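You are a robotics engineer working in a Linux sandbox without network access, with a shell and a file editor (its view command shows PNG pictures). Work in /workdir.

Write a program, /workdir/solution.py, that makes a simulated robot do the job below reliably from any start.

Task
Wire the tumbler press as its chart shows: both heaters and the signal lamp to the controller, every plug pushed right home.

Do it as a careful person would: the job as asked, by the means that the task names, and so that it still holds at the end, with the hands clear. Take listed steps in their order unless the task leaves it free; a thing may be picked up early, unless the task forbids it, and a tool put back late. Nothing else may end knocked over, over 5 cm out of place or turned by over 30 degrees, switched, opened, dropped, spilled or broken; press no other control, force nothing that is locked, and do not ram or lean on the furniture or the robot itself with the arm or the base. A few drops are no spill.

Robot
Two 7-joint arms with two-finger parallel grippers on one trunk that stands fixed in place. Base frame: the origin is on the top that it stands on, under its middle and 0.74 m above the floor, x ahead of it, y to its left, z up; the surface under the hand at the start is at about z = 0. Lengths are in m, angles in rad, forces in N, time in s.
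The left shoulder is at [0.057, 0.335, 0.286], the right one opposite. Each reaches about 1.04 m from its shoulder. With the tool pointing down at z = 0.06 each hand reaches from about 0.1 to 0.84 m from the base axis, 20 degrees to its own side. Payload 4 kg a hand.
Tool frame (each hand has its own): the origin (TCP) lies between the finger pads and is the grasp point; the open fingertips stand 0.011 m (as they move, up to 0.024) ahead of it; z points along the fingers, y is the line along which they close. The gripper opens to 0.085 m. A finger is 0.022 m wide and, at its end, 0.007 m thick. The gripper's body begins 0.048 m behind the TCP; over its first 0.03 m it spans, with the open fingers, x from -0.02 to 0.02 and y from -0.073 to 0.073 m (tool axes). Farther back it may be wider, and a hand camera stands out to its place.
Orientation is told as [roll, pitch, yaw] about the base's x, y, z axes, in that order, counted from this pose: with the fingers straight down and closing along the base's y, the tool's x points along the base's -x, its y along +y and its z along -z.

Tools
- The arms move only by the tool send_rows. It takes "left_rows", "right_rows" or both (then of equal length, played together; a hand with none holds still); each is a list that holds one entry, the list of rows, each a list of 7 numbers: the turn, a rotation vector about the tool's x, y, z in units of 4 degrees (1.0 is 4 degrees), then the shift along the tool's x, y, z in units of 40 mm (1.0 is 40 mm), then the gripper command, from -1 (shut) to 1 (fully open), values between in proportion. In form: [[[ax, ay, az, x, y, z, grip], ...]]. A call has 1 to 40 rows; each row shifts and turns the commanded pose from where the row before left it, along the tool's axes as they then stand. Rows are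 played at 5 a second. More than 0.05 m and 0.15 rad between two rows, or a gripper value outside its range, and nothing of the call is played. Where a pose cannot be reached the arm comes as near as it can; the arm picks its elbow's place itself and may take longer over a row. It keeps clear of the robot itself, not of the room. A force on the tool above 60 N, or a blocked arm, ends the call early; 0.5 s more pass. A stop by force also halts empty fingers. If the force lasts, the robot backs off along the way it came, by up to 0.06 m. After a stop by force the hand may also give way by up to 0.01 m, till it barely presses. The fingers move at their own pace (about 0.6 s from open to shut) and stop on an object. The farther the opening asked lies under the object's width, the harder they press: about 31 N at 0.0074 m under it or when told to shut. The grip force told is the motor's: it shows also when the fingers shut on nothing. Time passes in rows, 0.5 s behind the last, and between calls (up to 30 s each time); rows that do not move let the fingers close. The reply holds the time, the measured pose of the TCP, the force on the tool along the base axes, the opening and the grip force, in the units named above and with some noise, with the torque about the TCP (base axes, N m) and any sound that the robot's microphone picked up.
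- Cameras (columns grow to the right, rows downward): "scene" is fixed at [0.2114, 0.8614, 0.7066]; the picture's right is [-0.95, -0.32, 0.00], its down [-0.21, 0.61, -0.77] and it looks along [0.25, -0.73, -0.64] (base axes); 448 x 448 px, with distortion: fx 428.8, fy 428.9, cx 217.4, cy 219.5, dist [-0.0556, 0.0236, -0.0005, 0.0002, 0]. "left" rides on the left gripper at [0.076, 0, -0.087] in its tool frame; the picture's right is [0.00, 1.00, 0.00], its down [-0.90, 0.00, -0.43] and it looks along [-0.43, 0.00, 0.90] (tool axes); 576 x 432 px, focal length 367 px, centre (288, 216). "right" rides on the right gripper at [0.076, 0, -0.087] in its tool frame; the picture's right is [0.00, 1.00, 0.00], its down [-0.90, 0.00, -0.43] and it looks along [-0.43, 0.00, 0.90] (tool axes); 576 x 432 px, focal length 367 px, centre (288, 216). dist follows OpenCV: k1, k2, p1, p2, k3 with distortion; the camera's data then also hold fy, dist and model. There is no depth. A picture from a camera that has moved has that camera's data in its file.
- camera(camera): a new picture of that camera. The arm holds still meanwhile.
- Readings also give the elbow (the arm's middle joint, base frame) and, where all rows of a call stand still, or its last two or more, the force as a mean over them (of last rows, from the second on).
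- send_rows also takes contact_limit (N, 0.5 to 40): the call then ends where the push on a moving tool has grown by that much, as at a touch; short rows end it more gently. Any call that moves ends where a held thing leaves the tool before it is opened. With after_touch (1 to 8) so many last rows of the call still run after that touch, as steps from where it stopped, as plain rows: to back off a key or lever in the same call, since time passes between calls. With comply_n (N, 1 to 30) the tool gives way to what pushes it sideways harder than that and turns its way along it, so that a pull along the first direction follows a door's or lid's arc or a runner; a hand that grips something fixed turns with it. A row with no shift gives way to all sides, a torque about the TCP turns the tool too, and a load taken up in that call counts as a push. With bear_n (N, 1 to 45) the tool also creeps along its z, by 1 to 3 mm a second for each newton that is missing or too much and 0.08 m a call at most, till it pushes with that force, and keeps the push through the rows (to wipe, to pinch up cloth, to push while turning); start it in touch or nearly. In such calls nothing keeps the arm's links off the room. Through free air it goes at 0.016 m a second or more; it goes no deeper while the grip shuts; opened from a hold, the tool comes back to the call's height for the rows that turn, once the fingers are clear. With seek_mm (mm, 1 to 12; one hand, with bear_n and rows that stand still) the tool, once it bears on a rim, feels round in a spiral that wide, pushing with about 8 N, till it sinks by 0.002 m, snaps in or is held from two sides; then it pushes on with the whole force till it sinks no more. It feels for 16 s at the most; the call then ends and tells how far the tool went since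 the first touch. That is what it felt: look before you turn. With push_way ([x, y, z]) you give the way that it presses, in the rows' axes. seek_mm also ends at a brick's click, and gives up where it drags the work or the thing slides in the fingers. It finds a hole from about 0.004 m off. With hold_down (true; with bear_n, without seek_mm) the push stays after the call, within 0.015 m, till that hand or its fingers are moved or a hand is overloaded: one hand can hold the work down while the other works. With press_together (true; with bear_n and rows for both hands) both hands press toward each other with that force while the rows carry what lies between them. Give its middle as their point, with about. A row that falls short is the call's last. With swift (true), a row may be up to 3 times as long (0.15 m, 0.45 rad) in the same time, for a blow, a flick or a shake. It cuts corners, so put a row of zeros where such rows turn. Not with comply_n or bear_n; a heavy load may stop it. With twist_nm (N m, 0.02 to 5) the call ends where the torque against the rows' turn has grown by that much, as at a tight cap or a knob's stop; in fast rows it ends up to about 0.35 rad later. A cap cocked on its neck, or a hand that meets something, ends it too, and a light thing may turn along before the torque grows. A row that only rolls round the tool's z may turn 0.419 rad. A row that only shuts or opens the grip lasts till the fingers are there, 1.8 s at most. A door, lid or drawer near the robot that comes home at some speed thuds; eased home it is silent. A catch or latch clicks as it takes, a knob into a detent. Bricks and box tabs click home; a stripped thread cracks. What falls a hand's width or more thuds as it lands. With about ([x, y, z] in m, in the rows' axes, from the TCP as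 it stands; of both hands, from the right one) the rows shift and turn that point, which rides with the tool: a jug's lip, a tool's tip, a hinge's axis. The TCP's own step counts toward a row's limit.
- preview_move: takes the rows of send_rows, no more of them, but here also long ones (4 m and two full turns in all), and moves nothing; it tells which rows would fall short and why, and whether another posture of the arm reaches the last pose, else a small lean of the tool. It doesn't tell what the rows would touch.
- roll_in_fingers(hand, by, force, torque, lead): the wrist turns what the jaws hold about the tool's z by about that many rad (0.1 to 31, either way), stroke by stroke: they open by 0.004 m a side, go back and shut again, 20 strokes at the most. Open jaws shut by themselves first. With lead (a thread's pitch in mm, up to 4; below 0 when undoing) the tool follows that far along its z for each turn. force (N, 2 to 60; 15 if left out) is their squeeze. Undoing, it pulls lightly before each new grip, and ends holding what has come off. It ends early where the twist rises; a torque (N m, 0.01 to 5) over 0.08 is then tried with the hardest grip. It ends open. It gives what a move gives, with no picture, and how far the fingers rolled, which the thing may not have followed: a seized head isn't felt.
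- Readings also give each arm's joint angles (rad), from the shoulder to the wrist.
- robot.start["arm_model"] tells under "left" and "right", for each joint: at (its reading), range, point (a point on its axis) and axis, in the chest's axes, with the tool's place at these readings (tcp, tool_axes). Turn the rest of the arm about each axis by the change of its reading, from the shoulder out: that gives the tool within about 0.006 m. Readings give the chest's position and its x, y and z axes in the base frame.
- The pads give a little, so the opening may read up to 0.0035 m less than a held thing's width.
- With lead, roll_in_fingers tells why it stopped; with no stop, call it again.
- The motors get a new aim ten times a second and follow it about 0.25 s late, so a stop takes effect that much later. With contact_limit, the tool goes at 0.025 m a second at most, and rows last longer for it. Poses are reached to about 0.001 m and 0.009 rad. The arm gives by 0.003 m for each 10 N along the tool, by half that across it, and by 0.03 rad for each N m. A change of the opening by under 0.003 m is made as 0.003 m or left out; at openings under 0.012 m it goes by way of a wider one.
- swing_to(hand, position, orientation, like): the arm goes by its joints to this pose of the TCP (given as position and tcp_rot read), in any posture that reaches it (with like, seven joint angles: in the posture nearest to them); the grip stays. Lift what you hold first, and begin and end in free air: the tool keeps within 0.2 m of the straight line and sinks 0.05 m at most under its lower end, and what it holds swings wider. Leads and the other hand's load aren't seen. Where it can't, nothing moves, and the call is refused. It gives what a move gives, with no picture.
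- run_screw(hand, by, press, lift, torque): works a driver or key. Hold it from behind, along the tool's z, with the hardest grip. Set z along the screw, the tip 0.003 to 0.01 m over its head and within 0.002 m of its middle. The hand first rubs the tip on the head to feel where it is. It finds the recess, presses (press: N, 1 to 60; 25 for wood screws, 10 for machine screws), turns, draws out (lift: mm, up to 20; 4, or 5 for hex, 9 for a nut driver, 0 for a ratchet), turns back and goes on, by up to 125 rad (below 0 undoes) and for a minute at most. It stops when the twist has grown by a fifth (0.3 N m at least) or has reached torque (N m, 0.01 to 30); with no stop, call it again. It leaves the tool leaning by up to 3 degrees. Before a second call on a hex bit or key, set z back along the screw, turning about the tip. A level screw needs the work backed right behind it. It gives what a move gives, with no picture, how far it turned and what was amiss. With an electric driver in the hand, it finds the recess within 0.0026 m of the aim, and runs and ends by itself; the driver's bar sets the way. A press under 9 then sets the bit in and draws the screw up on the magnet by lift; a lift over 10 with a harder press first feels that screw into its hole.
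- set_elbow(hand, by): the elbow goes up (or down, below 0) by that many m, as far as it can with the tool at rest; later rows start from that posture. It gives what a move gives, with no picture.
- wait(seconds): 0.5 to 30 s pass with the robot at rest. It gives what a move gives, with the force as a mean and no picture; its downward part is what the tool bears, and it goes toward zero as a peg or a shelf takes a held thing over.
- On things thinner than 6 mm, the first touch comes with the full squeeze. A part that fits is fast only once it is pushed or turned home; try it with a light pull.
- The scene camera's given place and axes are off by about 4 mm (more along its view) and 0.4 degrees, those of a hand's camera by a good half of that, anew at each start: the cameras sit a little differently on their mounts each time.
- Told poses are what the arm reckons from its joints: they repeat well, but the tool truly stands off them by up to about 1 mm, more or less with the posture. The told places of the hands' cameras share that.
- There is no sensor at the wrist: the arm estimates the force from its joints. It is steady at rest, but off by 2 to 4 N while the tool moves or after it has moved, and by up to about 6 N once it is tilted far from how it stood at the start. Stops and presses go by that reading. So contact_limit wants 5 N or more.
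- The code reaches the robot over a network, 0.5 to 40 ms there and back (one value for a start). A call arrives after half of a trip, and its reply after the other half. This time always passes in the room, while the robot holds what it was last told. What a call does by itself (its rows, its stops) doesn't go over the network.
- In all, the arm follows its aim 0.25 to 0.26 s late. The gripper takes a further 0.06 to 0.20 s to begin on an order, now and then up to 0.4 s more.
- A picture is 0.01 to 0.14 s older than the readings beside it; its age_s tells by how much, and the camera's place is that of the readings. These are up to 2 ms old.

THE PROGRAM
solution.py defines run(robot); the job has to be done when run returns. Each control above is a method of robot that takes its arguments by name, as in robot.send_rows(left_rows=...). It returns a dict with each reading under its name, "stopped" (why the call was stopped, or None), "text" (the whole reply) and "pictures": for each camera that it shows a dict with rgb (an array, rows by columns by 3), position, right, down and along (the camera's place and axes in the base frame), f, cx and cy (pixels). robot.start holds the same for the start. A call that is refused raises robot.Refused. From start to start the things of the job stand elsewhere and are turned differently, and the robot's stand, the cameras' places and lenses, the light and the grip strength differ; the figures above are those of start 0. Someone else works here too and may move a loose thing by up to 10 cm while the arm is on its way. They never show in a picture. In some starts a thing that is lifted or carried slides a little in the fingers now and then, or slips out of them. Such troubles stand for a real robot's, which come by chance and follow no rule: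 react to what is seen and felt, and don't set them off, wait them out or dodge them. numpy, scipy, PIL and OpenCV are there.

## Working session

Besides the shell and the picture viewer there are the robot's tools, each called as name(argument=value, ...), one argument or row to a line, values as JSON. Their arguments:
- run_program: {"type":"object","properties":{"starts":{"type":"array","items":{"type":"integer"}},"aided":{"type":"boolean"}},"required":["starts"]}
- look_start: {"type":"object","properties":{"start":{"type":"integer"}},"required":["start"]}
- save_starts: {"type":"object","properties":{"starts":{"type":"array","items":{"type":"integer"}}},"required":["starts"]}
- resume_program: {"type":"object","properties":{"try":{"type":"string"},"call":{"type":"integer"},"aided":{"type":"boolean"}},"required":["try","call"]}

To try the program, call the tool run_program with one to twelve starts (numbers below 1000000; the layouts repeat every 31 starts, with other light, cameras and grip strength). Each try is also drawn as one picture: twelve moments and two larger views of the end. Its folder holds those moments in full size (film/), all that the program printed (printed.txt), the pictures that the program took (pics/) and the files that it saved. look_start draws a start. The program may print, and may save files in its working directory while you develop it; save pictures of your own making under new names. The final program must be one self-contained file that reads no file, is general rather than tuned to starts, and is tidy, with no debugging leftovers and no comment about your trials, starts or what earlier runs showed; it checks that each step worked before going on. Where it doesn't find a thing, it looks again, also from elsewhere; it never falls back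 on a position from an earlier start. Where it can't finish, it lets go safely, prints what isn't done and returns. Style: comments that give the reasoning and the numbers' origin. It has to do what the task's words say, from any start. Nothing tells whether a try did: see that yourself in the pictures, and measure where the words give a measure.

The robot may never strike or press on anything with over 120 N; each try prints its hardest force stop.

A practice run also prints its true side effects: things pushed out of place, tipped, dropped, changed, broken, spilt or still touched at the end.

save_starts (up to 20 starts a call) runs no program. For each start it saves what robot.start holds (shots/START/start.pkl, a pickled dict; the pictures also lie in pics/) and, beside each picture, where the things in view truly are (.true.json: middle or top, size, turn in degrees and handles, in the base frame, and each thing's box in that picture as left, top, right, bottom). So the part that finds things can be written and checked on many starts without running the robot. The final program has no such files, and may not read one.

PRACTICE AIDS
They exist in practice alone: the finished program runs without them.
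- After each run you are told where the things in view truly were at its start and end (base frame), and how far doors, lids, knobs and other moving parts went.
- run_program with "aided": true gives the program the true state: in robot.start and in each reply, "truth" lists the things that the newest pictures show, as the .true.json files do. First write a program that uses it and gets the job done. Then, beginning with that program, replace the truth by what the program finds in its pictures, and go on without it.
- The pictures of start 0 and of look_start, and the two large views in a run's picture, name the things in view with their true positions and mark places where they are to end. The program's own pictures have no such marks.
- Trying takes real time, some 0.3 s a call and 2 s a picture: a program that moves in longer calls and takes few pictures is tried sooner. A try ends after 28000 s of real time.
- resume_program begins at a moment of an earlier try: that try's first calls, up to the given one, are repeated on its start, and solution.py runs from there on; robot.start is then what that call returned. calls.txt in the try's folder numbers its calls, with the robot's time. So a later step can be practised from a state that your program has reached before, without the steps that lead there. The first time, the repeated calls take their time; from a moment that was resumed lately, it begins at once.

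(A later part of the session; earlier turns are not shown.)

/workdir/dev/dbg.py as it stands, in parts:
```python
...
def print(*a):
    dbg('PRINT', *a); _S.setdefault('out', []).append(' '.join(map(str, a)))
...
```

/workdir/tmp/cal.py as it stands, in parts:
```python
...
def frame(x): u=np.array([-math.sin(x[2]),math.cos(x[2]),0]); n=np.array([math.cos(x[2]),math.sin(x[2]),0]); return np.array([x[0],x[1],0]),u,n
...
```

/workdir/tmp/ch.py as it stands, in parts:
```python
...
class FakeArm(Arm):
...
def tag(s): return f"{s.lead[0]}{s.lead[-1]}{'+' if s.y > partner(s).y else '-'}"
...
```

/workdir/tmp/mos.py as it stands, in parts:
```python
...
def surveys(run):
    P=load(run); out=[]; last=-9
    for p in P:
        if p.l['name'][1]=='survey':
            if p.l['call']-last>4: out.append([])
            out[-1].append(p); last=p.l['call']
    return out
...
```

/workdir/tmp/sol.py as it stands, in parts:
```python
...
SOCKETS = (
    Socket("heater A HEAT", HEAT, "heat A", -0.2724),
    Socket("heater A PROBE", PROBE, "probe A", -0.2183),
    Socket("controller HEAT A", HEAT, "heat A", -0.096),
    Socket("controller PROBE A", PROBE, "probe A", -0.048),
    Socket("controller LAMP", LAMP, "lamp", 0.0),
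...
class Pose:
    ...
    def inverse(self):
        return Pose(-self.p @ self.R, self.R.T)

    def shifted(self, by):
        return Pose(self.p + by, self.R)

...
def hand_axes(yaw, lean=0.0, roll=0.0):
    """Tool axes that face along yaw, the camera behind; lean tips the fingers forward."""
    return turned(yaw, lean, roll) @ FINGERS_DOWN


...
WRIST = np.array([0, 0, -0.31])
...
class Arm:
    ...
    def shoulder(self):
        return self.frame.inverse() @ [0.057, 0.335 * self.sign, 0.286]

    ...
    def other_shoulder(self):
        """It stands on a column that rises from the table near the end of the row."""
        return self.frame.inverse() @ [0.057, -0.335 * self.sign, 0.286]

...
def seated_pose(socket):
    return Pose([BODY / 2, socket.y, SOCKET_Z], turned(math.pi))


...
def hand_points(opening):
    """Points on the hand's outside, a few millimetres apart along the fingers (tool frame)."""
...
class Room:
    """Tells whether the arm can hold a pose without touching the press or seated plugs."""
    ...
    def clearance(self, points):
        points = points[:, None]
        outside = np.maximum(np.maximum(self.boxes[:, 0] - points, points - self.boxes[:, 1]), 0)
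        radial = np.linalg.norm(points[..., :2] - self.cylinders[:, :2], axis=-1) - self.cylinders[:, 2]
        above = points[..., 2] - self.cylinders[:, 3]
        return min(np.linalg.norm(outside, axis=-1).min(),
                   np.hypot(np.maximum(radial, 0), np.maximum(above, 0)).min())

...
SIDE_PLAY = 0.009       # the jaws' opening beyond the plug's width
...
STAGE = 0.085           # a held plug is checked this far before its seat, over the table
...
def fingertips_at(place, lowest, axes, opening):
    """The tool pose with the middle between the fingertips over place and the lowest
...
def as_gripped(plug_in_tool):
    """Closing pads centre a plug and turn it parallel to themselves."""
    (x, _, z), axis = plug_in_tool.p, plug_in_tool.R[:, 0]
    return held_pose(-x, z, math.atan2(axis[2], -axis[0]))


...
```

run_program(
  starts=[0,1,2,3,4,5,6,7],
  aided=true,
)

```text
start 0: the program ran to its end; ended at 1102 s after 640 calls; force stops 0; side effects: none; picture: runs/019_start0/film.png
truly, at the start (base frame, m): heater lead middle [0.637, -0.141, 0.004]; heater plug middle [0.796, -0.239, 0.008], turned -122.0 degrees; heater plug middle [0.479, -0.042, 0.008], turned 58.0 degrees; probe lead middle [0.652, -0.025, 0.003]; probe plug middle [0.773, -0.169, 0.006], turned -140.0 degrees; probe plug middle [0.532, 0.122, 0.007], turned 40.0 degrees; lamp lead middle [0.517, 0.133, 0.003]; lamp plug middle [0.658, 0.011, 0.006], turned -128.0 degrees; lamp plug middle [0.38, 0.259, 0.006], turned 47.0 degrees; heater lead middle [0.341, 0.187, 0.005]; heater plug middle [0.424, 0.02, 0.008], turned -155.0 degrees; heater plug middle [0.258, 0.354, 0.008], turned 25.0 degrees; probe lead middle [0.279, 0.27, 0.004]; probe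 plug middle [0.335, 0.099, 0.006], turned -178.0 degrees; probe plug middle [0.18, 0.43, 0.006], turned 34.0 degrees
truly, at the end (base frame, m): heater lead middle [0.598, -0.106, 0.027]; heater plug middle [0.605, -0.239, 0.045], turned 135.0 degrees; heater plug middle [0.48, -0.115, 0.045], turned 135.0 degrees; probe lead middle [0.563, -0.07, 0.024]; probe plug middle [0.565, -0.203, 0.045], turned 135.0 degrees; probe plug middle [0.445, -0.083, 0.045], turned 135.0 degrees; lamp lead middle [0.399, 0.091, 0.028]; lamp plug middle [0.413, -0.047, 0.045], turned 135.0 degrees; lamp plug middle [0.275, 0.091, 0.045], turned 135.0 degrees; heater lead middle [0.341, 0.125, 0.031]; heater plug middle [0.378, -0.013, 0.045], turned 137.0 degrees; heater plug middle [0.195, 0.171, 0.045], turned 134.0 degrees; probe lead middle [0.427, 0.132, 0.014]; probe plug middle [0.343, 0.019, 0.045], turned 135.0 degrees; probe plug middle [0.337, 0.245, 0.007], turned 71.0 degrees
Not done: heater B PROBE | calls 640 t 1101.5 cpu 149

start 1: the program ran to its end; ended at 1170 s after 675 calls; force stops 0; side effects: none; picture: runs/019_start1/film.png
truly, at the start (base frame, m): heater lead middle [0.553, -0.184, 0.004]; heater plug middle [0.675, -0.325, 0.008], turned -147.0 degrees; heater plug middle [0.401, -0.085, 0.008], turned 67.0 degrees; probe lead middle [0.605, -0.12, 0.003]; probe plug middle [0.727, -0.264, 0.006], turned -140.0 degrees; probe plug middle [0.484, 0.025, 0.007], turned 40.0 degrees; lamp lead middle [0.445, 0.059, 0.003]; lamp plug middle [0.585, -0.061, 0.008], turned -127.0 degrees; lamp plug middle [0.321, 0.199, 0.006], turned 35.0 degrees; heater lead middle [0.313, 0.059, 0.004]; heater plug middle [0.445,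 -0.072, 0.008], turned -135.0 degrees; heater plug middle [0.18, 0.191, 0.008], turned 45.0 degrees; probe lead middle [0.236, 0.075, 0.003]; probe plug middle [0.376, -0.051, 0.007], turned -132.0 degrees; probe plug middle [0.095, 0.202, 0.007], turned 48.0 degrees
truly, at the end (base frame, m): heater lead middle [0.598, -0.177, 0.027]; heater plug middle [0.605, -0.31, 0.045], turned 135.0 degrees; heater plug middle [0.481, -0.186, 0.045], turned 135.0 degrees; probe lead middle [0.563, -0.14, 0.026]; probe plug middle [0.565, -0.274, 0.045], turned 135.0 degrees; probe plug middle [0.445, -0.153, 0.045], turned 135.0 degrees; lamp lead middle [0.399, 0.019, 0.026]; lamp plug middle [0.413, -0.118, 0.045], turned 135.0 degrees; lamp plug middle [0.275, 0.02, 0.045], turned 135.0 degrees; heater lead middle [0.341, 0.054, 0.031]; heater plug middle [0.378, -0.084, 0.045], turned 136.0 degrees; heater plug middle [0.195, 0.1, 0.045], turned 134.0 degrees; probe lead middle [0.387, 0.106, 0.012]; probe plug middle [0.343, -0.052, 0.045], turned 135.0 degrees; probe plug middle [0.31, 0.266, 0.007], turned 50.0 degrees
Not done: heater B PROBE | calls 675 t 1169.9 cpu 182

start 2: the program ran to its end; ended at 948 s after 555 calls; force stops 0; side effects: none; picture: runs/019_start2/film.png
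truly, at the start (base frame, m): heater lead middle [0.65, -0.193, 0.006]; heater plug middle [0.779, -0.33, 0.008], turned -141.0 degrees; heater plug middle [0.507, -0.072, 0.008], turned 50.0 degrees; probe lead middle [0.642, -0.189, 0.004]; probe plug middle [0.741, -0.353, 0.006], turned 34.0 degrees; probe plug middle [0.53, -0.034, 0.006], turned -135.0 degrees; lamp lead middle [0.51, 0.116, 0.003]; lamp plug middle [0.651, -0.006, 0.006], turned -131.0 degrees; lamp plug middle [0.369, 0.238, 0.006], turned 49.0 degrees; heater lead middle [0.275, 0.146, 0.004]; heater plug middle [0.422, 0.03, 0.008], turned -128.0 degrees; heater plug middle [0.129, 0.261, 0.008], turned 52.0 degrees; probe lead middle [0.349, 0.185, 0.003]; probe plug middle [0.473, 0.042, 0.007], turned -139.0 degrees; probe plug middle [0.225, 0.328, 0.007], turned 41.0 degrees
truly, at the end (base frame, m): heater lead middle [0.657, -0.172, 0.031]; heater plug middle [0.676, -0.31, 0.045], turned 135.0 degrees; heater plug middle [0.551, -0.185, 0.045], turned 136.0 degrees; probe lead middle [0.648, -0.157, 0.024]; probe plug middle [0.636, -0.274, 0.045], turned -45.0 degrees; probe plug middle [0.515, -0.153, 0.045], turned -45.0 degrees; lamp lead middle [0.469, 0.02, 0.026]; lamp plug middle [0.483, -0.118, 0.045], turned 135.0 degrees; lamp plug middle [0.346, 0.02, 0.044], turned 135.0 degrees; heater lead middle [0.412, 0.054, 0.033]; heater plug middle [0.449, -0.084, 0.045], turned 136.0 degrees; heater plug middle [0.266, 0.1, 0.045], turned 134.0 degrees; probe lead middle [0.373, 0.088, 0.028]; probe plug middle [0.414, -0.052, 0.045], turned 135.0 degrees; probe plug middle [0.226, 0.136, 0.045], turned 135.0 degrees
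All ten plugs are home. | calls 555 t 947.5 cpu 123

start 3: the program ran to its end; ended at 1021 s after 597 calls; force stops 0; side effects: none; picture: runs/019_start3/film.png
truly, at the start (base frame, m): heater lead middle [0.583, -0.174, 0.004]; heater plug middle [0.695, -0.324, 0.008], turned -144.0 degrees; heater plug middle [0.472, -0.024, 0.008], turned 36.0 degrees; probe lead middle [0.625, -0.284, 0.003]; probe plug middle [0.756, -0.42, 0.006], turned -136.0 degrees; probe plug middle [0.495, -0.147, 0.006], turned 44.0 degrees; lamp lead middle [0.554, -0.035, 0.003]; lamp plug middle [0.677, -0.175, 0.006], turned -139.0 degrees; lamp plug middle [0.432, 0.106, 0.006], turned 41.0 degrees; heater lead middle [0.234, 0.106, 0.004]; heater plug middle [0.369, -0.023, 0.008], turned -133.0 degrees; heater plug middle [0.098, 0.234, 0.008], turned 47.0 degrees; probe lead middle [0.292, 0.207, 0.003]; probe plug middle [0.418, 0.066, 0.007], turned -138.0 degrees; probe plug middle [0.166, 0.348, 0.007], turned 42.0 degrees
truly, at the end (base frame, m): heater lead middle [0.594, -0.176, 0.026]; heater plug middle [0.605, -0.31, 0.045], turned 135.0 degrees; heater plug middle [0.481, -0.186, 0.045], turned 135.0 degrees; probe lead middle [0.565, -0.142, 0.023]; probe plug middle [0.565, -0.274, 0.045], turned 135.0 degrees; probe plug middle [0.445, -0.153, 0.045], turned 135.0 degrees; lamp lead middle [0.398, 0.019, 0.025]; lamp plug middle [0.413, -0.118, 0.045], turned 135.0 degrees; lamp plug middle [0.275, 0.02, 0.045], turned 135.0 degrees; heater lead middle [0.341, 0.054, 0.03]; heater plug middle [0.378, -0.084, 0.045], turned 136.0 degrees; heater plug middle [0.195, 0.1, 0.045], turned 134.0 degrees; probe lead middle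 [0.303, 0.089, 0.033]; probe plug middle [0.343, -0.052, 0.045], turned 135.0 degrees; probe plug middle [0.155, 0.136, 0.045], turned 135.0 degrees
All ten plugs are home. | calls 597 t 1020.5 cpu 143

start 4: the program ran to its end; ended at 1029 s after 618 calls; force stops 0; side effects: none; picture: runs/019_start4/film.png
truly, at the start (base frame, m): heater lead middle [0.604, -0.185, 0.004]; heater plug middle [0.747, -0.305, 0.008], turned -130.0 degrees; heater plug middle [0.462, -0.064, 0.008], turned 50.0 degrees; probe lead middle [0.627, -0.084, 0.003]; probe plug middle [0.766, -0.212, 0.006], turned -133.0 degrees; probe plug middle [0.489, 0.045, 0.006], turned 47.0 degrees; lamp lead middle [0.485, 0.141, 0.003]; lamp plug middle [0.603, -0.003, 0.006], turned -141.0 degrees; lamp plug middle [0.367, 0.286, 0.006], turned 39.0 degrees; heater lead middle [0.289, 0.132, 0.004]; heater plug middle [0.418, -0.002, 0.008], turned -136.0 degrees; heater plug middle [0.159, 0.266, 0.008], turned 44.0 degrees; probe lead middle [0.313, 0.246, 0.003]; probe plug middle [0.416, 0.088, 0.007], turned -147.0 degrees; probe plug middle [0.21, 0.405, 0.007], turned 33.0 degrees
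truly, at the end (base frame, m): heater lead middle [0.598, -0.106, 0.027]; heater plug middle [0.605, -0.239, 0.045], turned 135.0 degrees; heater plug middle [0.481, -0.115, 0.045], turned 135.0 degrees; probe lead middle [0.564, -0.07, 0.026]; probe plug middle [0.565, -0.203, 0.045], turned 136.0 degrees; probe plug middle [0.445, -0.083, 0.045], turned 135.0 degrees; lamp lead middle [0.399, 0.091, 0.028]; lamp plug middle [0.413, -0.047, 0.045], turned 135.0 degrees; lamp plug middle [0.275, 0.091, 0.045], turned 135.0 degrees; heater lead middle [0.341, 0.124, 0.031]; heater plug middle [0.378, -0.013, 0.045], turned 135.0 degrees; heater plug middle [0.195, 0.171, 0.045], turned 134.0 degrees; probe lead middle [0.43, 0.129, 0.015]; probe plug middle [0.343, 0.019, 0.045], turned 135.0 degrees; probe plug middle [0.342, 0.237, 0.007], turned 76.0 degrees
Not done: heater B PROBE | calls 618 t 1028.8 cpu 147

start 5: the program ran to its end; ended at 1153 s after 678 calls; force stops 0; side effects: none; picture: runs/019_start5/film.png
truly, at the start (base frame, m): heater lead middle [0.592, -0.26, 0.004]; heater plug middle [0.696, -0.415, 0.008], turned -146.0 degrees; heater plug middle [0.488, -0.105, 0.008], turned 34.0 degrees; probe lead middle [0.63, -0.161, 0.003]; probe plug middle [0.77, -0.288, 0.006], turned -133.0 degrees; probe plug middle [0.491, -0.032, 0.006], turned 47.0 degrees; lamp lead middle [0.471, 0.106, 0.003]; lamp plug middle [0.602, -0.026, 0.006], turned -135.0 degrees; lamp plug middle [0.34, 0.239, 0.006], turned 45.0 degrees; heater lead middle [0.274, 0.04, 0.004]; heater plug middle [0.411, -0.088, 0.008], turned -134.0 degrees; heater plug middle [0.13, 0.161, 0.008], turned 53.0 degrees; probe lead middle [0.234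, 0.118, 0.003]; probe plug middle [0.324, -0.015, 0.006], turned -175.0 degrees; probe plug middle [0.099, 0.232, 0.006], turned 40.0 degrees
truly, at the end (base frame, m): heater lead middle [0.598, -0.177, 0.027]; heater plug middle [0.605, -0.31, 0.045], turned 136.0 degrees; heater plug middle [0.48, -0.186, 0.045], turned 135.0 degrees; probe lead middle [0.564, -0.141, 0.025]; probe plug middle [0.565, -0.274, 0.045], turned 135.0 degrees; probe plug middle [0.445, -0.153, 0.045], turned 135.0 degrees; lamp lead middle [0.398, 0.021, 0.029]; lamp plug middle [0.413, -0.118, 0.045], turned 135.0 degrees; lamp plug middle [0.275, 0.02, 0.045], turned 135.0 degrees; heater lead middle [0.341, 0.054, 0.029]; heater plug middle [0.378, -0.084, 0.045], turned 136.0 degrees; heater plug middle [0.195, 0.1, 0.045], turned 134.0 degrees; probe lead middle [0.416, 0.072, 0.014]; probe plug middle [0.343, -0.052, 0.045], turned 135.0 degrees; probe plug middle [0.335, 0.212, 0.007], turned 54.0 degrees
Not done: heater B PROBE | calls 678 t 1152.7 cpu 168

start 6: the program ran to its end; ended at 1420 s after 820 calls; force stops 0; side effects: none; picture: runs/019_start6/film.png
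truly, at the start (base frame, m): heater lead middle [0.621, -0.225, 0.004]; heater plug middle [0.788, -0.31, 0.008], turned -119.0 degrees; heater plug middle [0.449, -0.153, 0.008], turned 70.0 degrees; probe lead middle [0.505, -0.184, 0.003]; probe plug middle [0.638, -0.318, 0.006], turned -136.0 degrees; probe plug middle [0.373, -0.048, 0.006], turned 45.0 degrees; lamp lead middle [0.443, -0.002, 0.004]; lamp plug middle [0.579, -0.13, 0.006], turned -133.0 degrees; lamp plug middle [0.31, 0.13, 0.008], turned 44.0 degrees; heater lead middle [0.28, 0.174, 0.005]; heater plug middle [0.374, 0.013, 0.008], turned -150.0 degrees; heater plug middle [0.181, 0.332, 0.008], turned 31.0 degrees; probe lead middle [0.273, 0.126, 0.003]; probe plug middle [0.437, 0.035, 0.006], turned -126.0 degrees; probe plug middle [0.108, 0.215, 0.006], turned 61.0 degrees
truly, at the end (base frame, m): heater lead middle [0.598, -0.176, 0.029]; heater plug middle [0.605, -0.31, 0.045], turned 136.0 degrees; heater plug middle [0.48, -0.186, 0.045], turned 135.0 degrees; probe lead middle [0.544, -0.139, 0.025]; probe plug middle [0.565, -0.274, 0.045], turned 135.0 degrees; probe plug middle [0.445, -0.153, 0.045], turned 135.0 degrees; lamp lead middle [0.392, 0.021, 0.029]; lamp plug middle [0.413, -0.118, 0.045], turned 135.0 degrees; lamp plug middle [0.275, 0.02, 0.045], turned 135.0 degrees; heater lead middle [0.341, 0.054, 0.029]; heater plug middle [0.378, -0.083, 0.045], turned 137.0 degrees; heater plug middle [0.195, 0.1, 0.045], turned 134.0 degrees; probe lead middle [0.409, 0.096, 0.013]; probe plug middle [0.343, -0.052, 0.045], turned 135.0 degrees; probe plug middle [0.337, 0.249, 0.007], turned 53.0 degrees
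Not done: heater B PROBE | calls 820 t 1420.2 cpu 221

start 7: the program ran to its end; ended at 1118 s after 666 calls; force stops 0; side effects: none; picture: runs/019_start7/film.png
truly, at the start (base frame, m): heater lead middle [0.578, -0.033, 0.004]; heater plug middle [0.715, -0.161, 0.008], turned -133.0 degrees; heater plug middle [0.442, 0.095, 0.008], turned 47.0 degrees; probe lead middle [0.668, -0.161, 0.003]; probe plug middle [0.808, -0.288, 0.006], turned -132.0 degrees; probe plug middle [0.528, -0.034, 0.006], turned 48.0 degrees; lamp lead middle [0.578, 0.027, 0.003]; lamp plug middle [0.713, -0.101, 0.006], turned -134.0 degrees; lamp plug middle [0.443, 0.156, 0.006], turned 46.0 degrees; heater lead middle [0.331, 0.184, 0.004]; heater plug middle [0.412, 0.016, 0.008], turned -154.0 degrees; heater plug middle [0.249, 0.352, 0.008], turned 26.0 degrees; probe lead middle [0.447, 0.189, 0.003]; probe plug middle [0.588, 0.062, 0.007], turned -132.0 degrees; probe plug middle [0.307, 0.315, 0.007], turned 48.0 degrees; folded race shirt middle [0.308, -0.632, 0.052], turned -45.0 degrees
truly, at the end (base frame, m): heater lead middle [0.598, -0.106, 0.026]; heater plug middle [0.605, -0.24, 0.045], turned 135.0 degrees; heater plug middle [0.48, -0.115, 0.045], turned 135.0 degrees; probe lead middle [0.564, -0.07, 0.025]; probe plug middle [0.565, -0.203, 0.045], turned 135.0 degrees; probe plug middle [0.445, -0.083, 0.045], turned 135.0 degrees; lamp lead middle [0.397, 0.09, 0.025]; lamp plug middle [0.413, -0.047, 0.045], turned 136.0 degrees; lamp plug middle [0.275, 0.091, 0.045], turned 135.0 degrees; heater lead middle [0.34, 0.127, 0.03]; heater plug middle [0.379, -0.013, 0.045], turned 136.0 degrees; heater plug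 middle [0.195, 0.171, 0.045], turned 135.0 degrees; probe lead middle [0.448, 0.126, 0.016]; probe plug middle [0.343, 0.019, 0.045], turned 135.0 degrees; probe plug middle [0.389, 0.255, 0.007], turned 65.0 degrees
Not done: heater B PROBE | calls 666 t 1118.4 cpu 162
```

```bash
cd /workdir; dev/s 019 1400; dev/d 019_start0 220 | tail -30
```

```text
019_start0 calls 640 t 1102 
    26:hB-S1.0 55:hA+S 89:pB-S1.0 120:pA+cable7.1 136:lp+S 
    !145 lamp SIGNAL: the plug sits badly in the fingers
    157:lp-S 186:pA+S 223:lp+S2.5 254:hA-S 284:pA-S 
    !289 heater A PROBE: the plug sits badly in the fingers
    301:pB+S1.0 
    !310 heater B PROBE: the plug sits badly in the fingers
    322:hB+tips4.0 339:hB+S1.0 369:pB+S2.5 
    !375 heater B PROBE: the plug sits badly in the fingers
    387:pA-S2.5 418:pB+E4.0 
    ?423 >> send_rows ['stopped in row 3 (right hand): the held thing left the tool; the commanded pose is now the measured one']
    !423 heater B PROBE: the fingers closed to 0.4 mm
    433:pB+cable4.5 449:pB+S5.0 
    !454 heater B PROBE: the plug sits badly in the fingers
    466:pB+E6.5 483:pB+cable7.0 501:pB+S7.5 
    !506 heater B PROBE: the plug sits badly in the fingers
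    518:pB+E9.0 535:pB+cable9.6 553:pB+S10.0 
    !558 heater B PROBE: the plug sits badly in the fingers
    570:pB+E11.5 591:pB+cable12.1 607:pB+E14.0 624:pB+cable14.8 
    !640 Not done: heater B PROBE
019_start1 calls 675 t 1170 
    26:hA+E4.0 43:hA+S 74:pB-E4.0 91:pB-S 124:hB-S1.0 152:lp-tips3.0 
    !160 controller LAMP: the fingers closed to 19.6 mm
    170:lp-E4.0 
    !175 controller LAMP: the fingers closed to 30.7 mm
    185:hB+S 215:pA+cable6.1 231:hA-S 259:pA+tips3.0 276:lp+S 307:lp-cable5.1 326:pA+cable7.4 343:lp-tips5.5 360:lp-S 394:pA+S 423:pA-S 453:pB+S1.3 
    !453 heater B PROBE: there is no free way for the hand
    463:pB+S3.8 
    !463 heater B PROBE: there is no free way for the hand
    473:pB+E4.0 
    !475 heater B PROBE: a cable lies across the plug
    485:pB+S6.3 
    !485 heater B PROBE: there is no free way for the hand
    495:pB+E6.5 512:pB+cable4.4 
    !512 heater B PROBE: there is no free way for the hand
    522:pB+cable6.9 
    !522 heater B PROBE: there is no free way for the hand
    532:pB+S7.5 
    !538 heater B PROBE: the plug sits badly in the fingers
    550:pB+E9.0 567:pB+cable9.4 585:pB+S10.0 
    !594 heater B PROBE: the plug sits badly in the fingers
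    606:pB+E11.5 623:pB+cable11.9 639:pB+E14.0 657:pB+cable14.4 
    !675 Not done: heater B PROBE
019_start2 calls 555 t 948 
    26:hA+S 
    !26 controller HEAT A: there is no free way for the hand
    36:pA+S1.0 64:pB-S 100:hA+S3.5 128:lp-S 159:hB-S 189:hB+S 219:lp+S 247:pB+S 279:hA-S1.0 
    !289 heater A HEAT: the plug sits badly in the fingers
    301:hA-E13.0 
    ?307 >> send_rows ['stopped in row 1 (right hand): the held thing left the tool; the commanded pose is now the measured one']
    !307 heater A HEAT: carrying ended early: stopped in row 1 (right hand): the held thing left the tool; the commanded pose is now the measured one
    317:hA-cable6.4 333:hA-tips4.0 352:pA-S 385:hA-S2.5 
    !390 heater A HEAT: the plug sits badly in the fingers
    402:hA-S5.0 
    !411 heater A HEAT: the plug sits badly in the fingers
    423:hA-E6.5 441:hA-cable7.0 458:hA-S7.5 
    !467 heater A HEAT: the plug sits badly in the fingers
    479:hA-E9.0 497:hA-cable9.5 513:hA-S10.0 
    !555 All ten plugs are home.
019_start3 calls 597 t 1020 
    26:hA+cable4.6 42:hB-S1.6 
    !42 controller HEAT B: there is no free way for the hand
    52:hB-E4.0 73:hB-S2.5 107:pA+E4.0 
    !112 controller PROBE A: the fingers closed to 26.4 mm
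    122:hB+S 154:pB-S 185:lp+S 216:lp-S1.0 243:hA+S 270:pA+cable4.8 286:pA+S 317:pB+S 
    !322 heater B PROBE: the plug sits badly in the fingers
    334:pB+S2.5 
    !340 heater B PROBE: the plug sits badly in the fingers
    352:pB+E4.0 369:pB+cable4.4 385:pB+S5.0 
    !391 heater B PROBE: the plug sits badly in the fingers
    403:pB+E6.5 
    ?409 >> send_rows ['stopped in row 4 (right hand): the held thing left the tool; the commanded pose is now the measured one']
    !409 heater B PROBE: carrying ended early: stopped in row 4 (right hand): the held thing left the tool; the commanded pose is now the measured one
    419:pB+cable7.0 436:pB+S7.5 
    !441 heater B PROBE: the plug sits badly in the fingers
    453:hA-E5.0 470:pA-S 497:hA-S 534:pB+E9.0 551:pB+cable9.6 568:pB+S10.0 
    !597 All ten plugs are home.
019_start4 calls 618 t 1029 
    26:pB-S 54:hB-E5.0 71:hB-S1.0 98:hA+E4.0 118:hA+S 144:pA+S1.0 173:lp-S 
    !181 controller LAMP: the plug sits badly in the fingers
    193:lp-S2.5 223:lp+S 254:hB+S1.0 284:hA-S 316:pB+S 
    !321 heater B PROBE: the plug sits badly in the fingers
    333:pA-S 363:pB+S2.5 
    !369 heater B PROBE: the plug sits badly in the fingers
    381:pB+E4.0 
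    !387 heater B PROBE: the fingers closed to 35.6 mm
    397:pB+cable4.4 413:pB+S5.0 
    !420 heater B PROBE: the plug sits badly in the fingers
    432:pB+E6.5 453:pB+cable7.0 471:pB+S7.5 
    !476 heater B PROBE: the plug sits badly in the fingers
    488:pB+E9.0 507:pB+cable9.6 526:pB+S10.0 
    !532 heater B PROBE: the plug sits badly in the fingers
    544:pB+E11.5 561:pB+cable12.1 581:pB+E14.0 599:pB+cable14.8 
    !618 Not done: heater B PROBE
019_start5 calls 678 t 1153 
    26:hA+S 56:pA+S1.0 87:hB-E5.0 105:hB-S1.0 136:lp-S 166:pB-cable4.9 182:pB-S 
    !187 controller PROBE B: the plug sits badly in the fingers
    199:pB-S2.5 230:hB+S1.0 264:lp+S 
    !271 lamp SIGNAL: the plug sits badly in the fingers
    283:lp+S3.5 
    !285 lamp SIGNAL: a cable lies across the plug
    295:hA-S 325:lp+E5.0 
    !327 lamp SIGNAL: a cable lies across the plug
    337:lp+cable5.0 353:lp+S5.0 382:pB+S 
    !387 heater B PROBE: the plug sits badly in the fingers
    399:pA-S 439:pB+S2.5 
    !444 heater B PROBE: the plug sits badly in the fingers
    456:pB+E4.0 473:pB+cable4.4 490:pB+S5.0 
    !496 heater B PROBE: the plug sits badly in the fingers
    508:pB+E6.5 525:pB+cable6.9 541:pB+S7.5 
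    !547 heater B PROBE: the plug sits badly in the fingers
    559:pB+E9.0 577:pB+cable9.4 593:pB+S10.0 
    !598 heater B PROBE: the plug sits badly in the fingers
    610:pB+E11.5 628:pB+cable12.0 644:pB+E14.0 662:pB+cable14.6 
    !678 Not done: heater B PROBE
019_start6 calls 820 t 1420 
    26:pA+E5.0 46:pB-tips4.0 63:hA+cable5.0 
    !67 controller HEAT A: a finger has come down on something
    77:lp-cable5.1 93:pA+cable5.0 111:hB-S1.0 141:pB-E5.0 158:pB-cable5.7 174:pB-S1.0 201:hA+cable7.1 217:hA+S 244:lp+tips4.0 262:lp+S1.0 298:lp-E4.0 
    !303 controller LAMP: the fingers closed to 32.5 mm
    313:hB+S1.0 341:pB+S1.0 
    !346 heater B PROBE: the plug sits badly in the fingers
    358:lp-cable7.1 374:lp-S1.0 408:pA+S1.0 435:pA-S1.0 
    !435 heater A PROBE: there is no free way for the hand
    445:pB+S2.5 
    !450 heater B PROBE: the plug sits badly in the fingers
    462:pA-S3.5 
    !462 heater A PROBE: there is no free way for the hand
    472:pA-cable4.5 488:pA-E5.0 
    !494 heater A PROBE: carrying ended early: stopped in row 1 (right hand): the force on the tool changed by as much as was asked; the commanded pose now lies on the row's line, as far along as the tool got
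    504:hA-S 534:pB+E4.0 554:pB+cable4.4 570:pA-E6.5 
    !572 heater A PROBE: a cable lies across the plug
    582:pB+S5.0 
    !587 heater B PROBE: the plug sits badly in the fingers
    599:pA-cable7.3 619:pA-S5.0 649:pB+E6.5 666:pB+cable6.9 684:pB+S7.5 
    !690 heater B PROBE: the plug sits badly in the fingers
    702:pB+E9.0 
    !708 heater B PROBE: carrying ended early: stopped in row 1 (right hand): the force on the tool changed by as much as was asked; the commanded pose no
019_start7 calls 666 t 1118 
    26:hA+cable5.1 42:lp+S 74:pB-S 108:lp-S1.0 138:hB-S1.0 
    !138 controller HEAT B: there is no free way for the hand
    148:hA+E4.0 165:hA+S 195:pA+S1.0 225:hB-S3.5 
    !225 controller HEAT B: there is no free way for the hand
    235:hB-E5.0 254:hB-cable4.5 270:hB-S6.0 300:hB+S 332:pB+S 
    !340 heater B PROBE: the plug sits badly in the fingers
    352:hA-S 378:pA-S 
    !383 heater A PROBE: the plug sits badly in the fingers
    395:pB+S2.5 
    !400 heater B PROBE: the plug sits badly in the fingers
    412:pA-S2.5 443:pB+E4.0 460:pB+cable4.6 476:pB+S5.0 
    !481 heater B PROBE: the plug sits badly in the fingers
    493:pB+E6.5 510:pB+cable7.1 528:pB+S7.5 
    !533 heater B PROBE: the plug sits badly in the fingers
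    545:pB+E9.0 563:pB+cable9.6 579:pB+S10.0 
    !585 heater B PROBE: the plug sits badly in the fingers
    597:pB+E11.5 616:pB+cable12.3 632:pB+E14.0 
    !637 heater B PROBE: the fingers closed to 35.3 mm
    647:pB+cable14.8 
    !666 Not done: heater B PROBE
[558 t962] width 0.0129 31.0
[558 t962] PRINT heater B PROBE: the plug sits badly in the fingers
[558 t962] landing [0.166 0.2966 0.0063] 106
[570 t980] plugs pB+(167,297,108|0.97) 
[570 t980] options pB+E12/18.8 pB+C12/19.4
[570 t980] ===== pB+ ends 11.5
[572 t988] hover [0.1673 0.2963 0.0063] 110 1.09 ('prob', ([0.1666, 0.2992, 0.006]), 109, 90) angles [-2.7947 0.1 0.]
[578 t996] down [0.4708 0.4705 1.406] [-0.9195 -0.6361 4.6]
[579 t997] width 0.0281 31.1
[579 t997] landing [0.166 0.3004 0.0063] 110
[591 t1013] plugs pB+(167,302,109|0.96) 
[591 t1013] options pB+C12/19.6 pB+E14/21.5
[591 t1013] ===== pB+ cable 12.1
[595 t1024] down [-0.1079 -0.2579 3.7] [-1.7677 0.0713 5.7]
[596 t1025] pinch [0.1824 0.2592 0.0235] [0.0324 -0.0235 0.] 0.002
[607 t1042] plugs pB+(207,281,106|0.98) 
[607 t1042] options pB+E14/21.4 pB+C15/22.2
[607 t1042] ===== pB+ ends 14.0
[609 t1051] hover [0.208 0.2804 0.0063] 107 1.1 ('prob', ([0.2069, 0.2843, 0.007]), 107, 90) angles [-2.8462 -0.1 0.]
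[611 t1054] down [0.5064 -0.4552 1.106] [0.141 -1.1314 1.8]
[612 t1056] width 0.0281 30.7
[612 t1056] landing [0.198 0.2849 0.0063] 107
[624 t1072] plugs pB+(200,286,108|0.98) 
[624 t1072] options pB+C15/22.2
[624 t1072] ===== pB+ cable 14.8
[628 t1083] down [0.7627 0.338 3.9] [-0.7072 -0.1412 1.3]
[629 t1085] pinch [0.215 0.2435 0.0235] [-0.0485 -0.0353 0.] 0.002
[640 t1102] plugs pB+(167,258,115|0.98) 
[640 t1102] options 
[640 t1102] PRINT Not done: heater B PROBE
```

```bash
cd /workdir; for s in 0 2 4 5; do dev/d 019_start$s 200 | grep -B6 "sits badly" | grep -v "plugs\|options" | head -32; echo; done | cut -c1-170 | head -110
```

```text
[136 t221] ===== lp+ sides 0.0
[138 t230] hover [0.1911 0.1689 0.006] 69 0.95 ('lamp', ([0.1913, 0.1683, 0.006]), 69, 90) angles [-5.0874 0.1 0.]
[144 t237] down [0.1755 -0.3104 0.5192] [-0.0702 1.4849 -0.2]
[145 t239] width 0.0179 30.5
[145 t239] PRINT lamp SIGNAL: the plug sits badly in the fingers
--
[284 t477] ===== pA- sides 0.0
[286 t486] hover [0.1895 -0.3344 0.0063] -80 0.98 ('prob', ([0.1904, -0.3372, 0.007]), -80, 90) angles [-1.3984 0.2 0.]
[288 t489] down [1.0188 0.2136 -0.2169] [-1.3433 0.4954 1.6]
[289 t491] width 0.0129 30.6
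[289 t491] PRINT heater A PROBE: the plug sits badly in the fingers
--
[301 t510] ===== pB+ sides 1.0
[303 t519] hover [0.1776 0.3916 0.0063] 90 0.96 ('prob', ([0.1779, 0.3939, 0.007]), 90, 90) angles [-4.7181 0.2 0.]
[309 t526] down [-0.4083 -0.1191 -0.4169] [-0.5662 -1.414 2.]
[310 t527] width 0.0129 30.7
[310 t527] PRINT heater B PROBE: the plug sits badly in the fingers
--
[369 t628] ===== pB+ sides 2.5
[371 t636] hover [0.1737 0.3633 0.0063] 92 0.96 ('prob', ([0.1737, 0.3656, 0.007]), 92, 90) angles [-4.6702 0.2 0.]
[374 t640] down [0.0643 0.1928 0.3831] [0.7071 -0.1417 1.1]
[375 t642] width 0.0129 31.0
[375 t642] PRINT heater B PROBE: the plug sits badly in the fingers
--
[449 t764] ===== pB+ sides 5.0
[451 t772] hover [0.1641 0.325 0.0063] 93 0.97 ('prob', ([0.1637, 0.3274, 0.007]), 93, 90) angles [-4.6567 0.2 0.]
[453 t776] down [0.01 0.0688 -0.6169] [-0.6364 0.0709 1.2]
[454 t777] width 0.0129 30.5
[454 t777] PRINT heater B PROBE: the plug sits badly in the fingers
--
[501 t857] ===== pB+ sides 7.5
[503 t866] hover [0.2079 0.3097 0.0063] 94 0.97 ('prob', ([0.2076, 0.3119, 0.007]), 94, 90) angles [-4.6365 0.2 0.]

[279 t465] ===== hA- sides 1.0
[281 t473] hover [0.0771 -0.362 0.0077] -111 0.96 ('heat', ([0.0767, -0.3634, 0.008]), -111, 90) angles [-1.9322 0.2 0.]
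[286 t479] down [0.1968 -0.2388 -0.6169] [0.7778 0.0708 1.6]
[287 t480] width 0.016 26.9
[289 t488] in hand [0.6 -0.6 0.6] 132
[289 t488] staged [0.0973 -0.272 0.0501] ('heat', ([0.0986, -0.2722, 0.051]), -180, 90)
[289 t488] PRINT heater A HEAT: the plug sits badly in the fingers
--
[385 t651] ===== hA- sides 2.5
[387 t659] hover [0.1379 -0.2448 0.0077] -103 0.96 ('heat', ([0.1375, -0.2461, 0.008]), -103, 90) angles [-1.8004 0.2 0.]
[389 t663] down [-0.158 0.1569 0.1831] [0.4948 1.7678 1.3]
[390 t664] width 0.016 27.1
[390 t664] PRINT heater A HEAT: the plug sits badly in the fingers
--
[402 t682] ===== hA- sides 5.0
[404 t691] hover [0.1422 -0.2498 0.0077] -103 0.96 ('heat', ([0.1424, -0.251 , 0.008]), -103, 90) angles [-1.789 0.2 0.]
[408 t696] down [-0.792 -0.7562 -0.4169] [0.5656 0.7072 -0.2]
[409 t698] width 0.0156 27.1
[411 t704] in hand [0.3 0.2 0.2] 129
[411 t704] staged [0.0977 -0.2725 0.0503] ('heat', ([0.0979, -0.2729, 0.05]), -180, 90)
[411 t704] PRINT heater A HEAT: the plug sits badly in the fingers
--
[458 t782] ===== hA- sides 7.5
[460 t790] hover [0.1535 -0.2693 0.0077] -106 0.97 ('heat', ([0.1537, -0.2708, 0.008]), -106, 90) angles [-1.8419 0.2 0.]
[464 t796] down [-0.249 -0.5456 0.0831] [0.6364 -0.0707 1.7]
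[465 t797] width 0.016 26.5
[467 t803] in hand [0.1 -0.2 0.3] 137
[467 t803] staged [0.0979 -0.2718 0.0495] ('heat', ([0.0979, -0.2715, 0.05]), -180, 90)
[467 t803] PRINT heater A HEAT: the plug sits badly in the fingers

[173 t284] ===== lp- sides 0.0
[175 t292] hover [0.1789 -0.1033 0.006] -96 0.94 ('lamp', ([0.1789, -0.1041, 0.006]), -96, 90) angles [-1.6791 0.1 0.]
[180 t298] down [-0.3032 -0.3078 0.3192] [-0.9902 -0.2821 2.4]
[181 t300] width 0.0181 32.7
[181 t300] PRINT controller LAMP: the plug sits badly in the fingers
--
[316 t514] ===== pB+ sides 0.0
[318 t523] hover [0.1854 0.3836 0.0063] 83 0.96 ('prob', ([0.1856, 0.3859, 0.007]), 82, 90) angles [-4.8423 0.2 0.]
[320 t526] down [-0.5792 -0.1092 -0.1169] [0.5648 -1.1318 1.3]
[321 t528] width 0.0127 32.9
[321 t528] PRINT heater B PROBE: the plug sits badly in the fingers
--
[363 t596] ===== pB+ sides 2.5
[365 t604] hover [0.1735 0.3626 0.0063] 83 0.95 ('prob', ([0.1736, 0.3654, 0.006]), 83, 90) angles [-4.8393 0.2 0.]
[368 t608] down [0.0463 0.3206 0.3831] [2.0506 -0.0723 2.8]
[369 t610] width 0.0127 32.7
[369 t610] PRINT heater B PROBE: the plug sits badly in the fingers
--
[413 t683] ===== pB+ sides 5.0
[415 t692] hover [0.204 0.3285 0.0063] 81 0.95 ('prob', ([0.2047, 0.3314, 0.007]), 82, 90) angles [-4.863 0.2 0.]
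[419 t697] down [0.5598 -0.1329 -0.0169] [0.7073 0.2823 2.]
[420 t698] width 0.0127 33.1
[420 t698] PRINT heater B PROBE: the plug sits badly in the fingers
--
[471 t780] ===== pB+ sides 7.5
[473 t789] hover [0.1841 0.309 0.0063] 95 0.97 ('prob', ([0.1834, 0.3116, 0.007]), 95, 90) angles [-4.6245 0.2 0.]
[475 t792] down [-0.28 -0.0111 -0.3169] [-0.141 0.5658 2.7]
[476 t793] width 0.0127 33.1
[476 t793] PRINT heater B PROBE: the plug sits badly in the fingers
--
[526 t876] ===== pB+ sides 10.0
[528 t884] hover [0.1712 0.2892 0.0063] 116 0.94 ('prob', ([0.17 , 0.2912, 0.007]), 116, 90) angles [-4.2571 0.2 0.]

[182 t300] ===== pB- sides 0.0
[184 t308] hover [0.0817 0.0925 0.0063] -138 0.93 ('prob', ([0.0785, 0.0903, 0.007]), -138, 90) angles [-2.4114 0.1 0.]
[186 t311] down [-0.8553 -0.0076 0.1192] [0.0723 -2.0506 -1.]
[187 t313] width 0.0129 23.5
[187 t313] PRINT controller PROBE B: the plug sits badly in the fingers
--
[264 t427] ===== lp+ sides 0.0
[266 t435] hover [0.2084 0.2842 0.006] 71 0.94 ('lamp', ([0.2078, 0.2848, 0.006]), 71, 90) angles [-5.0512 0.1 0.]
[268 t438] down [-0.2315 0.2503 0.2192] [1.4841 1.0618 -1.]
[269 t440] width 0.018 23.6
[271 t449] in hand [0.3 -0.5 0.6] 93
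[271 t449] staged [0.0988 0.1949 0.049] ('lamp', ([0.0983, 0.1949, 0.049]), 179, 90)
[271 t449] PRINT lamp SIGNAL: the plug sits badly in the fingers
--
```

```bash
cd /workdir/tmp; cat > seatchk.py <<'E'
from ch import *
import glob
seen=set()
for d in sorted(glob.glob('/workdir/runs/018_*')+glob.glob('/workdir/runs/019_*')):
    r=d.split('/')[-1]
    p=surveys(r)[0][0]; arm=FakeArm(p); key=tuple(np.round(arm.frame.p[:2],2))
    if key in seen: continue
    seen.add(key); print(r,arm.side,key,'shoulder',arm.shoulder.round(3),'col',arm.other_shoulder.round(3))
    for s in (SOCKETS[0],SOCKETS[1],SOCKETS[4],SOCKETS[7],SOCKETS[8],SOCKETS[9]):
        room=Room(arm,set(SOCKETS)-{s}); out=[]
        for lean in (0.0,0.1,0.2,0.29,0.38):
            op=s.kind.width+SIDE_PLAY
            tool=fingertips_at((-0.002,0),0.0013-s.kind.height/2,hand_axes(0,lean),op)
            held=as_gripped(tool.inverse()); t=seated_pose(s)@held.inverse()
            out.append(f"{lean}: c{room.clearance(t@hand_points(round(op,3)))*1000:.1f} r{np.linalg.norm(t@WRIST-room.shoulder):.3f}/{np.linalg.norm(t.shifted(STAGE*X)@WRIST-room.shoulder):.3f}")
        print('  ',tag(s),' | '.join(out))
E
python3 seatchk.py
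```

```text
018_start1 right (np.float64(0.4), np.float64(-0.13)) shoulder [-0.392  0.098  0.286] col [0.082 0.571 0.286]
   hA- 0.0: c0.0 r0.557/0.622 | 0.1: c0.0 r0.582/0.649 | 0.2: c3.5 r0.607/0.675 | 0.29: c5.5 r0.629/0.699 | 0.38: c5.8 r0.651/0.722
   pA- 0.0: c0.0 r0.523/0.592 | 0.1: c0.0 r0.549/0.620 | 0.2: c3.4 r0.576/0.647 | 0.29: c5.5 r0.599/0.672 | 0.38: c5.8 r0.622/0.696
   lp- 0.0: c3.2 r0.428/0.510 | 0.1: c5.1 r0.460/0.542 | 0.2: c5.2 r0.491/0.574 | 0.29: c5.5 r0.518/0.601 | 0.38: c5.8 r0.545/0.628
   lp+ 0.0: c4.4 r0.428/0.510 | 0.1: c5.1 r0.460/0.542 | 0.2: c5.2 r0.491/0.574 | 0.29: c5.5 r0.518/0.601 | 0.38: c5.8 r0.545/0.628
   hB+ 0.0: c0.0 r0.467/0.543 | 0.1: c0.0 r0.496/0.573 | 0.2: c2.3 r0.525/0.603 | 0.29: c5.5 r0.551/0.629 | 0.38: c5.8 r0.576/0.655
   pB+ 0.0: c0.0 r0.494/0.566 | 0.1: c0.0 r0.522/0.595 | 0.2: c2.5 r0.549/0.624 | 0.29: c5.5 r0.574/0.650 | 0.38: c5.8 r0.598/0.674
018_start12 left (np.float64(0.37), np.float64(0.09)) shoulder [-0.391 -0.048  0.286] col [ 0.082 -0.522  0.286]
   hA- 0.0: c0.0 r0.473/0.548 | 0.1: c0.0 r0.502/0.578 | 0.2: c3.5 r0.530/0.607 | 0.29: c5.5 r0.556/0.634 | 0.38: c5.8 r0.580/0.659
   pA- 0.0: c0.0 r0.450/0.528 | 0.1: c0.0 r0.480/0.559 | 0.2: c3.4 r0.510/0.590 | 0.29: c5.5 r0.536/0.617 | 0.38: c5.8 r0.562/0.643
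   lp- 0.0: c3.2 r0.420/0.502 | 0.1: c5.1 r0.452/0.535 | 0.2: c5.2 r0.483/0.567 | 0.29: c5.5 r0.511/0.595 | 0.38: c5.8 r0.538/0.622
   lp+ 0.0: c4.4 r0.482/0.556 | 0.1: c5.1 r0.511/0.586 | 0.2: c5.2 r0.539/0.615 | 0.29: c5.5 r0.564/0.641 | 0.38: c5.8 r0.588/0.666
   hB+ 0.0: c0.0 r0.548/0.614 | 0.1: c0.0 r0.573/0.641 | 0.2: c2.3 r0.598/0.668 | 0.29: c5.5 r0.621/0.691 | 0.38: c5.8 r0.643/0.715
   pB+ 0.0: c0.0 r0.585/0.647 | 0.1: c0.0 r0.609/0.673 | 0.2: c2.5 r0.632/0.698 | 0.29: c5.5 r0.654/0.721 | 0.38: c5.8 r0.675/0.743
018_start14 left (np.float64(0.37), np.float64(0.02)) shoulder [-0.442  0.002  0.286] col [ 0.033 -0.471  0.286]
   hA- 0.0: c0.0 r0.541/0.614 | 0.1: c0.0 r0.569/0.644 | 0.2: c3.5 r0.597/0.673 | 0.29: c5.5 r0.622/0.699 | 0.38: c5.8 r0.646/0.724
   pA- 0.0: c0.0 r0.516/0.592 | 0.1: c0.0 r0.545/0.623 | 0.2: c3.4 r0.575/0.653 | 0.29: c5.5 r0.600/0.679 | 0.38: c5.8 r0.626/0.705
   lp- 0.0: c3.2 r0.466/0.550 | 0.1: c5.1 r0.499/0.583 | 0.2: c5.2 r0.531/0.615 | 0.29: c5.5 r0.558/0.643 | 0.38: c5.8 r0.585/0.670
   lp+ 0.0: c4.4 r0.505/0.583 | 0.1: c5.1 r0.535/0.614 | 0.2: c5.2 r0.565/0.644 | 0.29: c5.5 r0.591/0.671 | 0.38: c5.8 r0.616/0.697
   hB+ 0.0: c0.0 r0.557/0.629 | 0.1: c0.0 r0.585/0.658 | 0.2: c2.3 r0.612/0.687 | 0.29: c5.5 r0.637/0.712 | 0.38: c5.8 r0.661/0.736
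   pB+ 0.0: c0.0 r0.589/0.657 | 0.1: c0.0 r0.615/0.685 | 0.2: c2.5 r0.641/0.713 | 0.29: c5.5 r0.665/0.737 | 0.38: c5.8 r0.687/0.761
018_start2 right (np.float64(0.47), np.float64(-0.13)) shoulder [-0.442  0.148  0.286] col [0.032 0.622 0.286]
   hA- 0.0: c0.0 r0.627/0.692 | 0.1: c0.0 r0.652/0.718 | 0.2: c3.5 r0.677/0.744 | 0.29: c5.5 r0.699/0.768 | 0.38: c5.8 r0.720/0.791
   pA- 0.0: c0.0 r0.593/0.661 | 0.1: c0.0 r0.619/0.688 | 0.2: c3.4 r0.645/0.715 | 0.29: c5.5 r0.668/0.740 | 0.38: c5.8 r0.690/0.763
   lp- 0.0: c3.2 r0.489/0.569 | 0.1: c5.1 r0.520/0.601 | 0.2: c5.2 r0.551/0.632 | 0.29: c5.5 r0.578/0.659 | 0.38: c5.8 r0.604/0.686
   lp+ 0.0: c4.4 r0.468/0.552 | 0.1: c5.1 r0.501/0.584 | 0.2: c5.2 r0.533/0.616 | 0.29: c5.5 r0.560/0.644 | 0.38: c5.8 r0.587/0.671
   hB+ 0.0: c0.0 r0.492/0.572 | 0.1: c0.0 r0.523/0.604 | 0.2: c2.3 r0.554/0.635 | 0.29: c5.5 r0.581/0.662 | 0.38: c5.8 r0.607/0.689
   pB+ 0.0: c0.0 r0.513/0.590 | 0.1: c0.0 r0.543/0.621 | 0.2: c2.5 r0.572/0.651 | 0.29: c5.5 r0.598/0.677 | 0.38: c5.8 r0.623/0.703
018_start4 right (np.float64(0.4), np.float64(-0.06)) shoulder [-0.442  0.048  0.286] col [0.032 0.521 0.286]
   hA- 0.0: c0.0 r0.565/0.636 | 0.1: c0.0 r0.592/0.665 | 0.2: c3.5 r0.619/0.693 | 0.29: c5.5 r0.643/0.718 | 0.38: c5.8 r0.667/0.742
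   pA- 0.0: c0.0 r0.537/0.611 | 0.1: c0.0 r0.565/0.640 | 0.2: c3.4 r0.593/0.670 | 0.29: c5.5 r0.619/0.696 | 0.38: c5.8 r0.643/0.721
   lp- 0.0: c3.2 r0.469/0.552 | 0.1: c5.1 r0.501/0.585 | 0.2: c5.2 r0.533/0.617 | 0.29: c5.5 r0.560/0.644 | 0.38: c5.8 r0.587/0.672
   lp+ 0.0: c4.4 r0.489/0.569 | 0.1: c5.1 r0.520/0.601 | 0.2: c5.2 r0.551/0.632 | 0.29: c5.5 r0.578/0.659 | 0.38: c5.8 r0.604/0.686
   hB+ 0.0: c0.0 r0.534/0.608 | 0.1: c0.0 r0.562/0.638 | 0.2: c2.3 r0.591/0.667 | 0.29: c5.5 r0.616/0.693 | 0.38: c5.8 r0.641/0.719
   pB+ 0.0: c0.0 r0.562/0.633 | 0.1: c0.0 r0.590/0.662 | 0.2: c2.5 r0.617/0.690 | 0.29: c5.5 r0.641/0.716 | 0.38: c5.8 r0.665/0.740
018_start8 right (np.float64(0.44), np.float64(-0.09)) shoulder [-0.442  0.097  0.286] col [0.032 0.571 0.286]
   hA- 0.0: c0.0 r0.595/0.662 | 0.1: c0.0 r0.621/0.690 | 0.2: c3.5 r0.647/0.717 | 0.29: c5.5 r0.670/0.741 | 0.38: c5.8 r0.692/0.765
   pA- 0.0: c0.0 r0.563/0.634 | 0.1: c0.0 r0.590/0.663 | 0.2: c3.4 r0.617/0.691 | 0.29: c5.5 r0.642/0.716 | 0.38: c5.8 r0.665/0.741
   lp- 0.0: c3.2 r0.476/0.558 | 0.1: c5.1 r0.508/0.591 | 0.2: c5.2 r0.539/0.622 | 0.29: c5.5 r0.567/0.650 | 0.38: c5.8 r0.594/0.677
   lp+ 0.0: c4.4 r0.476/0.558 | 0.1: c5.1 r0.508/0.591 | 0.2: c5.2 r0.540/0.622 | 0.29: c5.5 r0.567/0.650 | 0.38: c5.8 r0.594/0.677
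   hB+ 0.0: c0.0 r0.511/0.589 | 0.1: c0.0 r0.541/0.619 | 0.2: c2.3 r0.571/0.650 | 0.29: c5.5 r0.597/0.676 | 0.38: c5.8 r0.622/0.702
   pB+ 0.0: c0.0 r0.536/0.610 | 0.1: c0.0 r0.565/0.640 | 0.2: c2.5 r0.593/0.669 | 0.29: c5.5 r0.618/0.695 | 0.38: c5.8 r0.643/0.720Traceback (most recent call last):
  File "/workdir/tmp/seatchk.py", line 6, in <module>
    p=surveys(r)[0][0]; arm=FakeArm(p); key=tuple(np.round(arm.frame.p[:2],2))
      ~~~~~~~~~~^^^
IndexError: list index out of range
```

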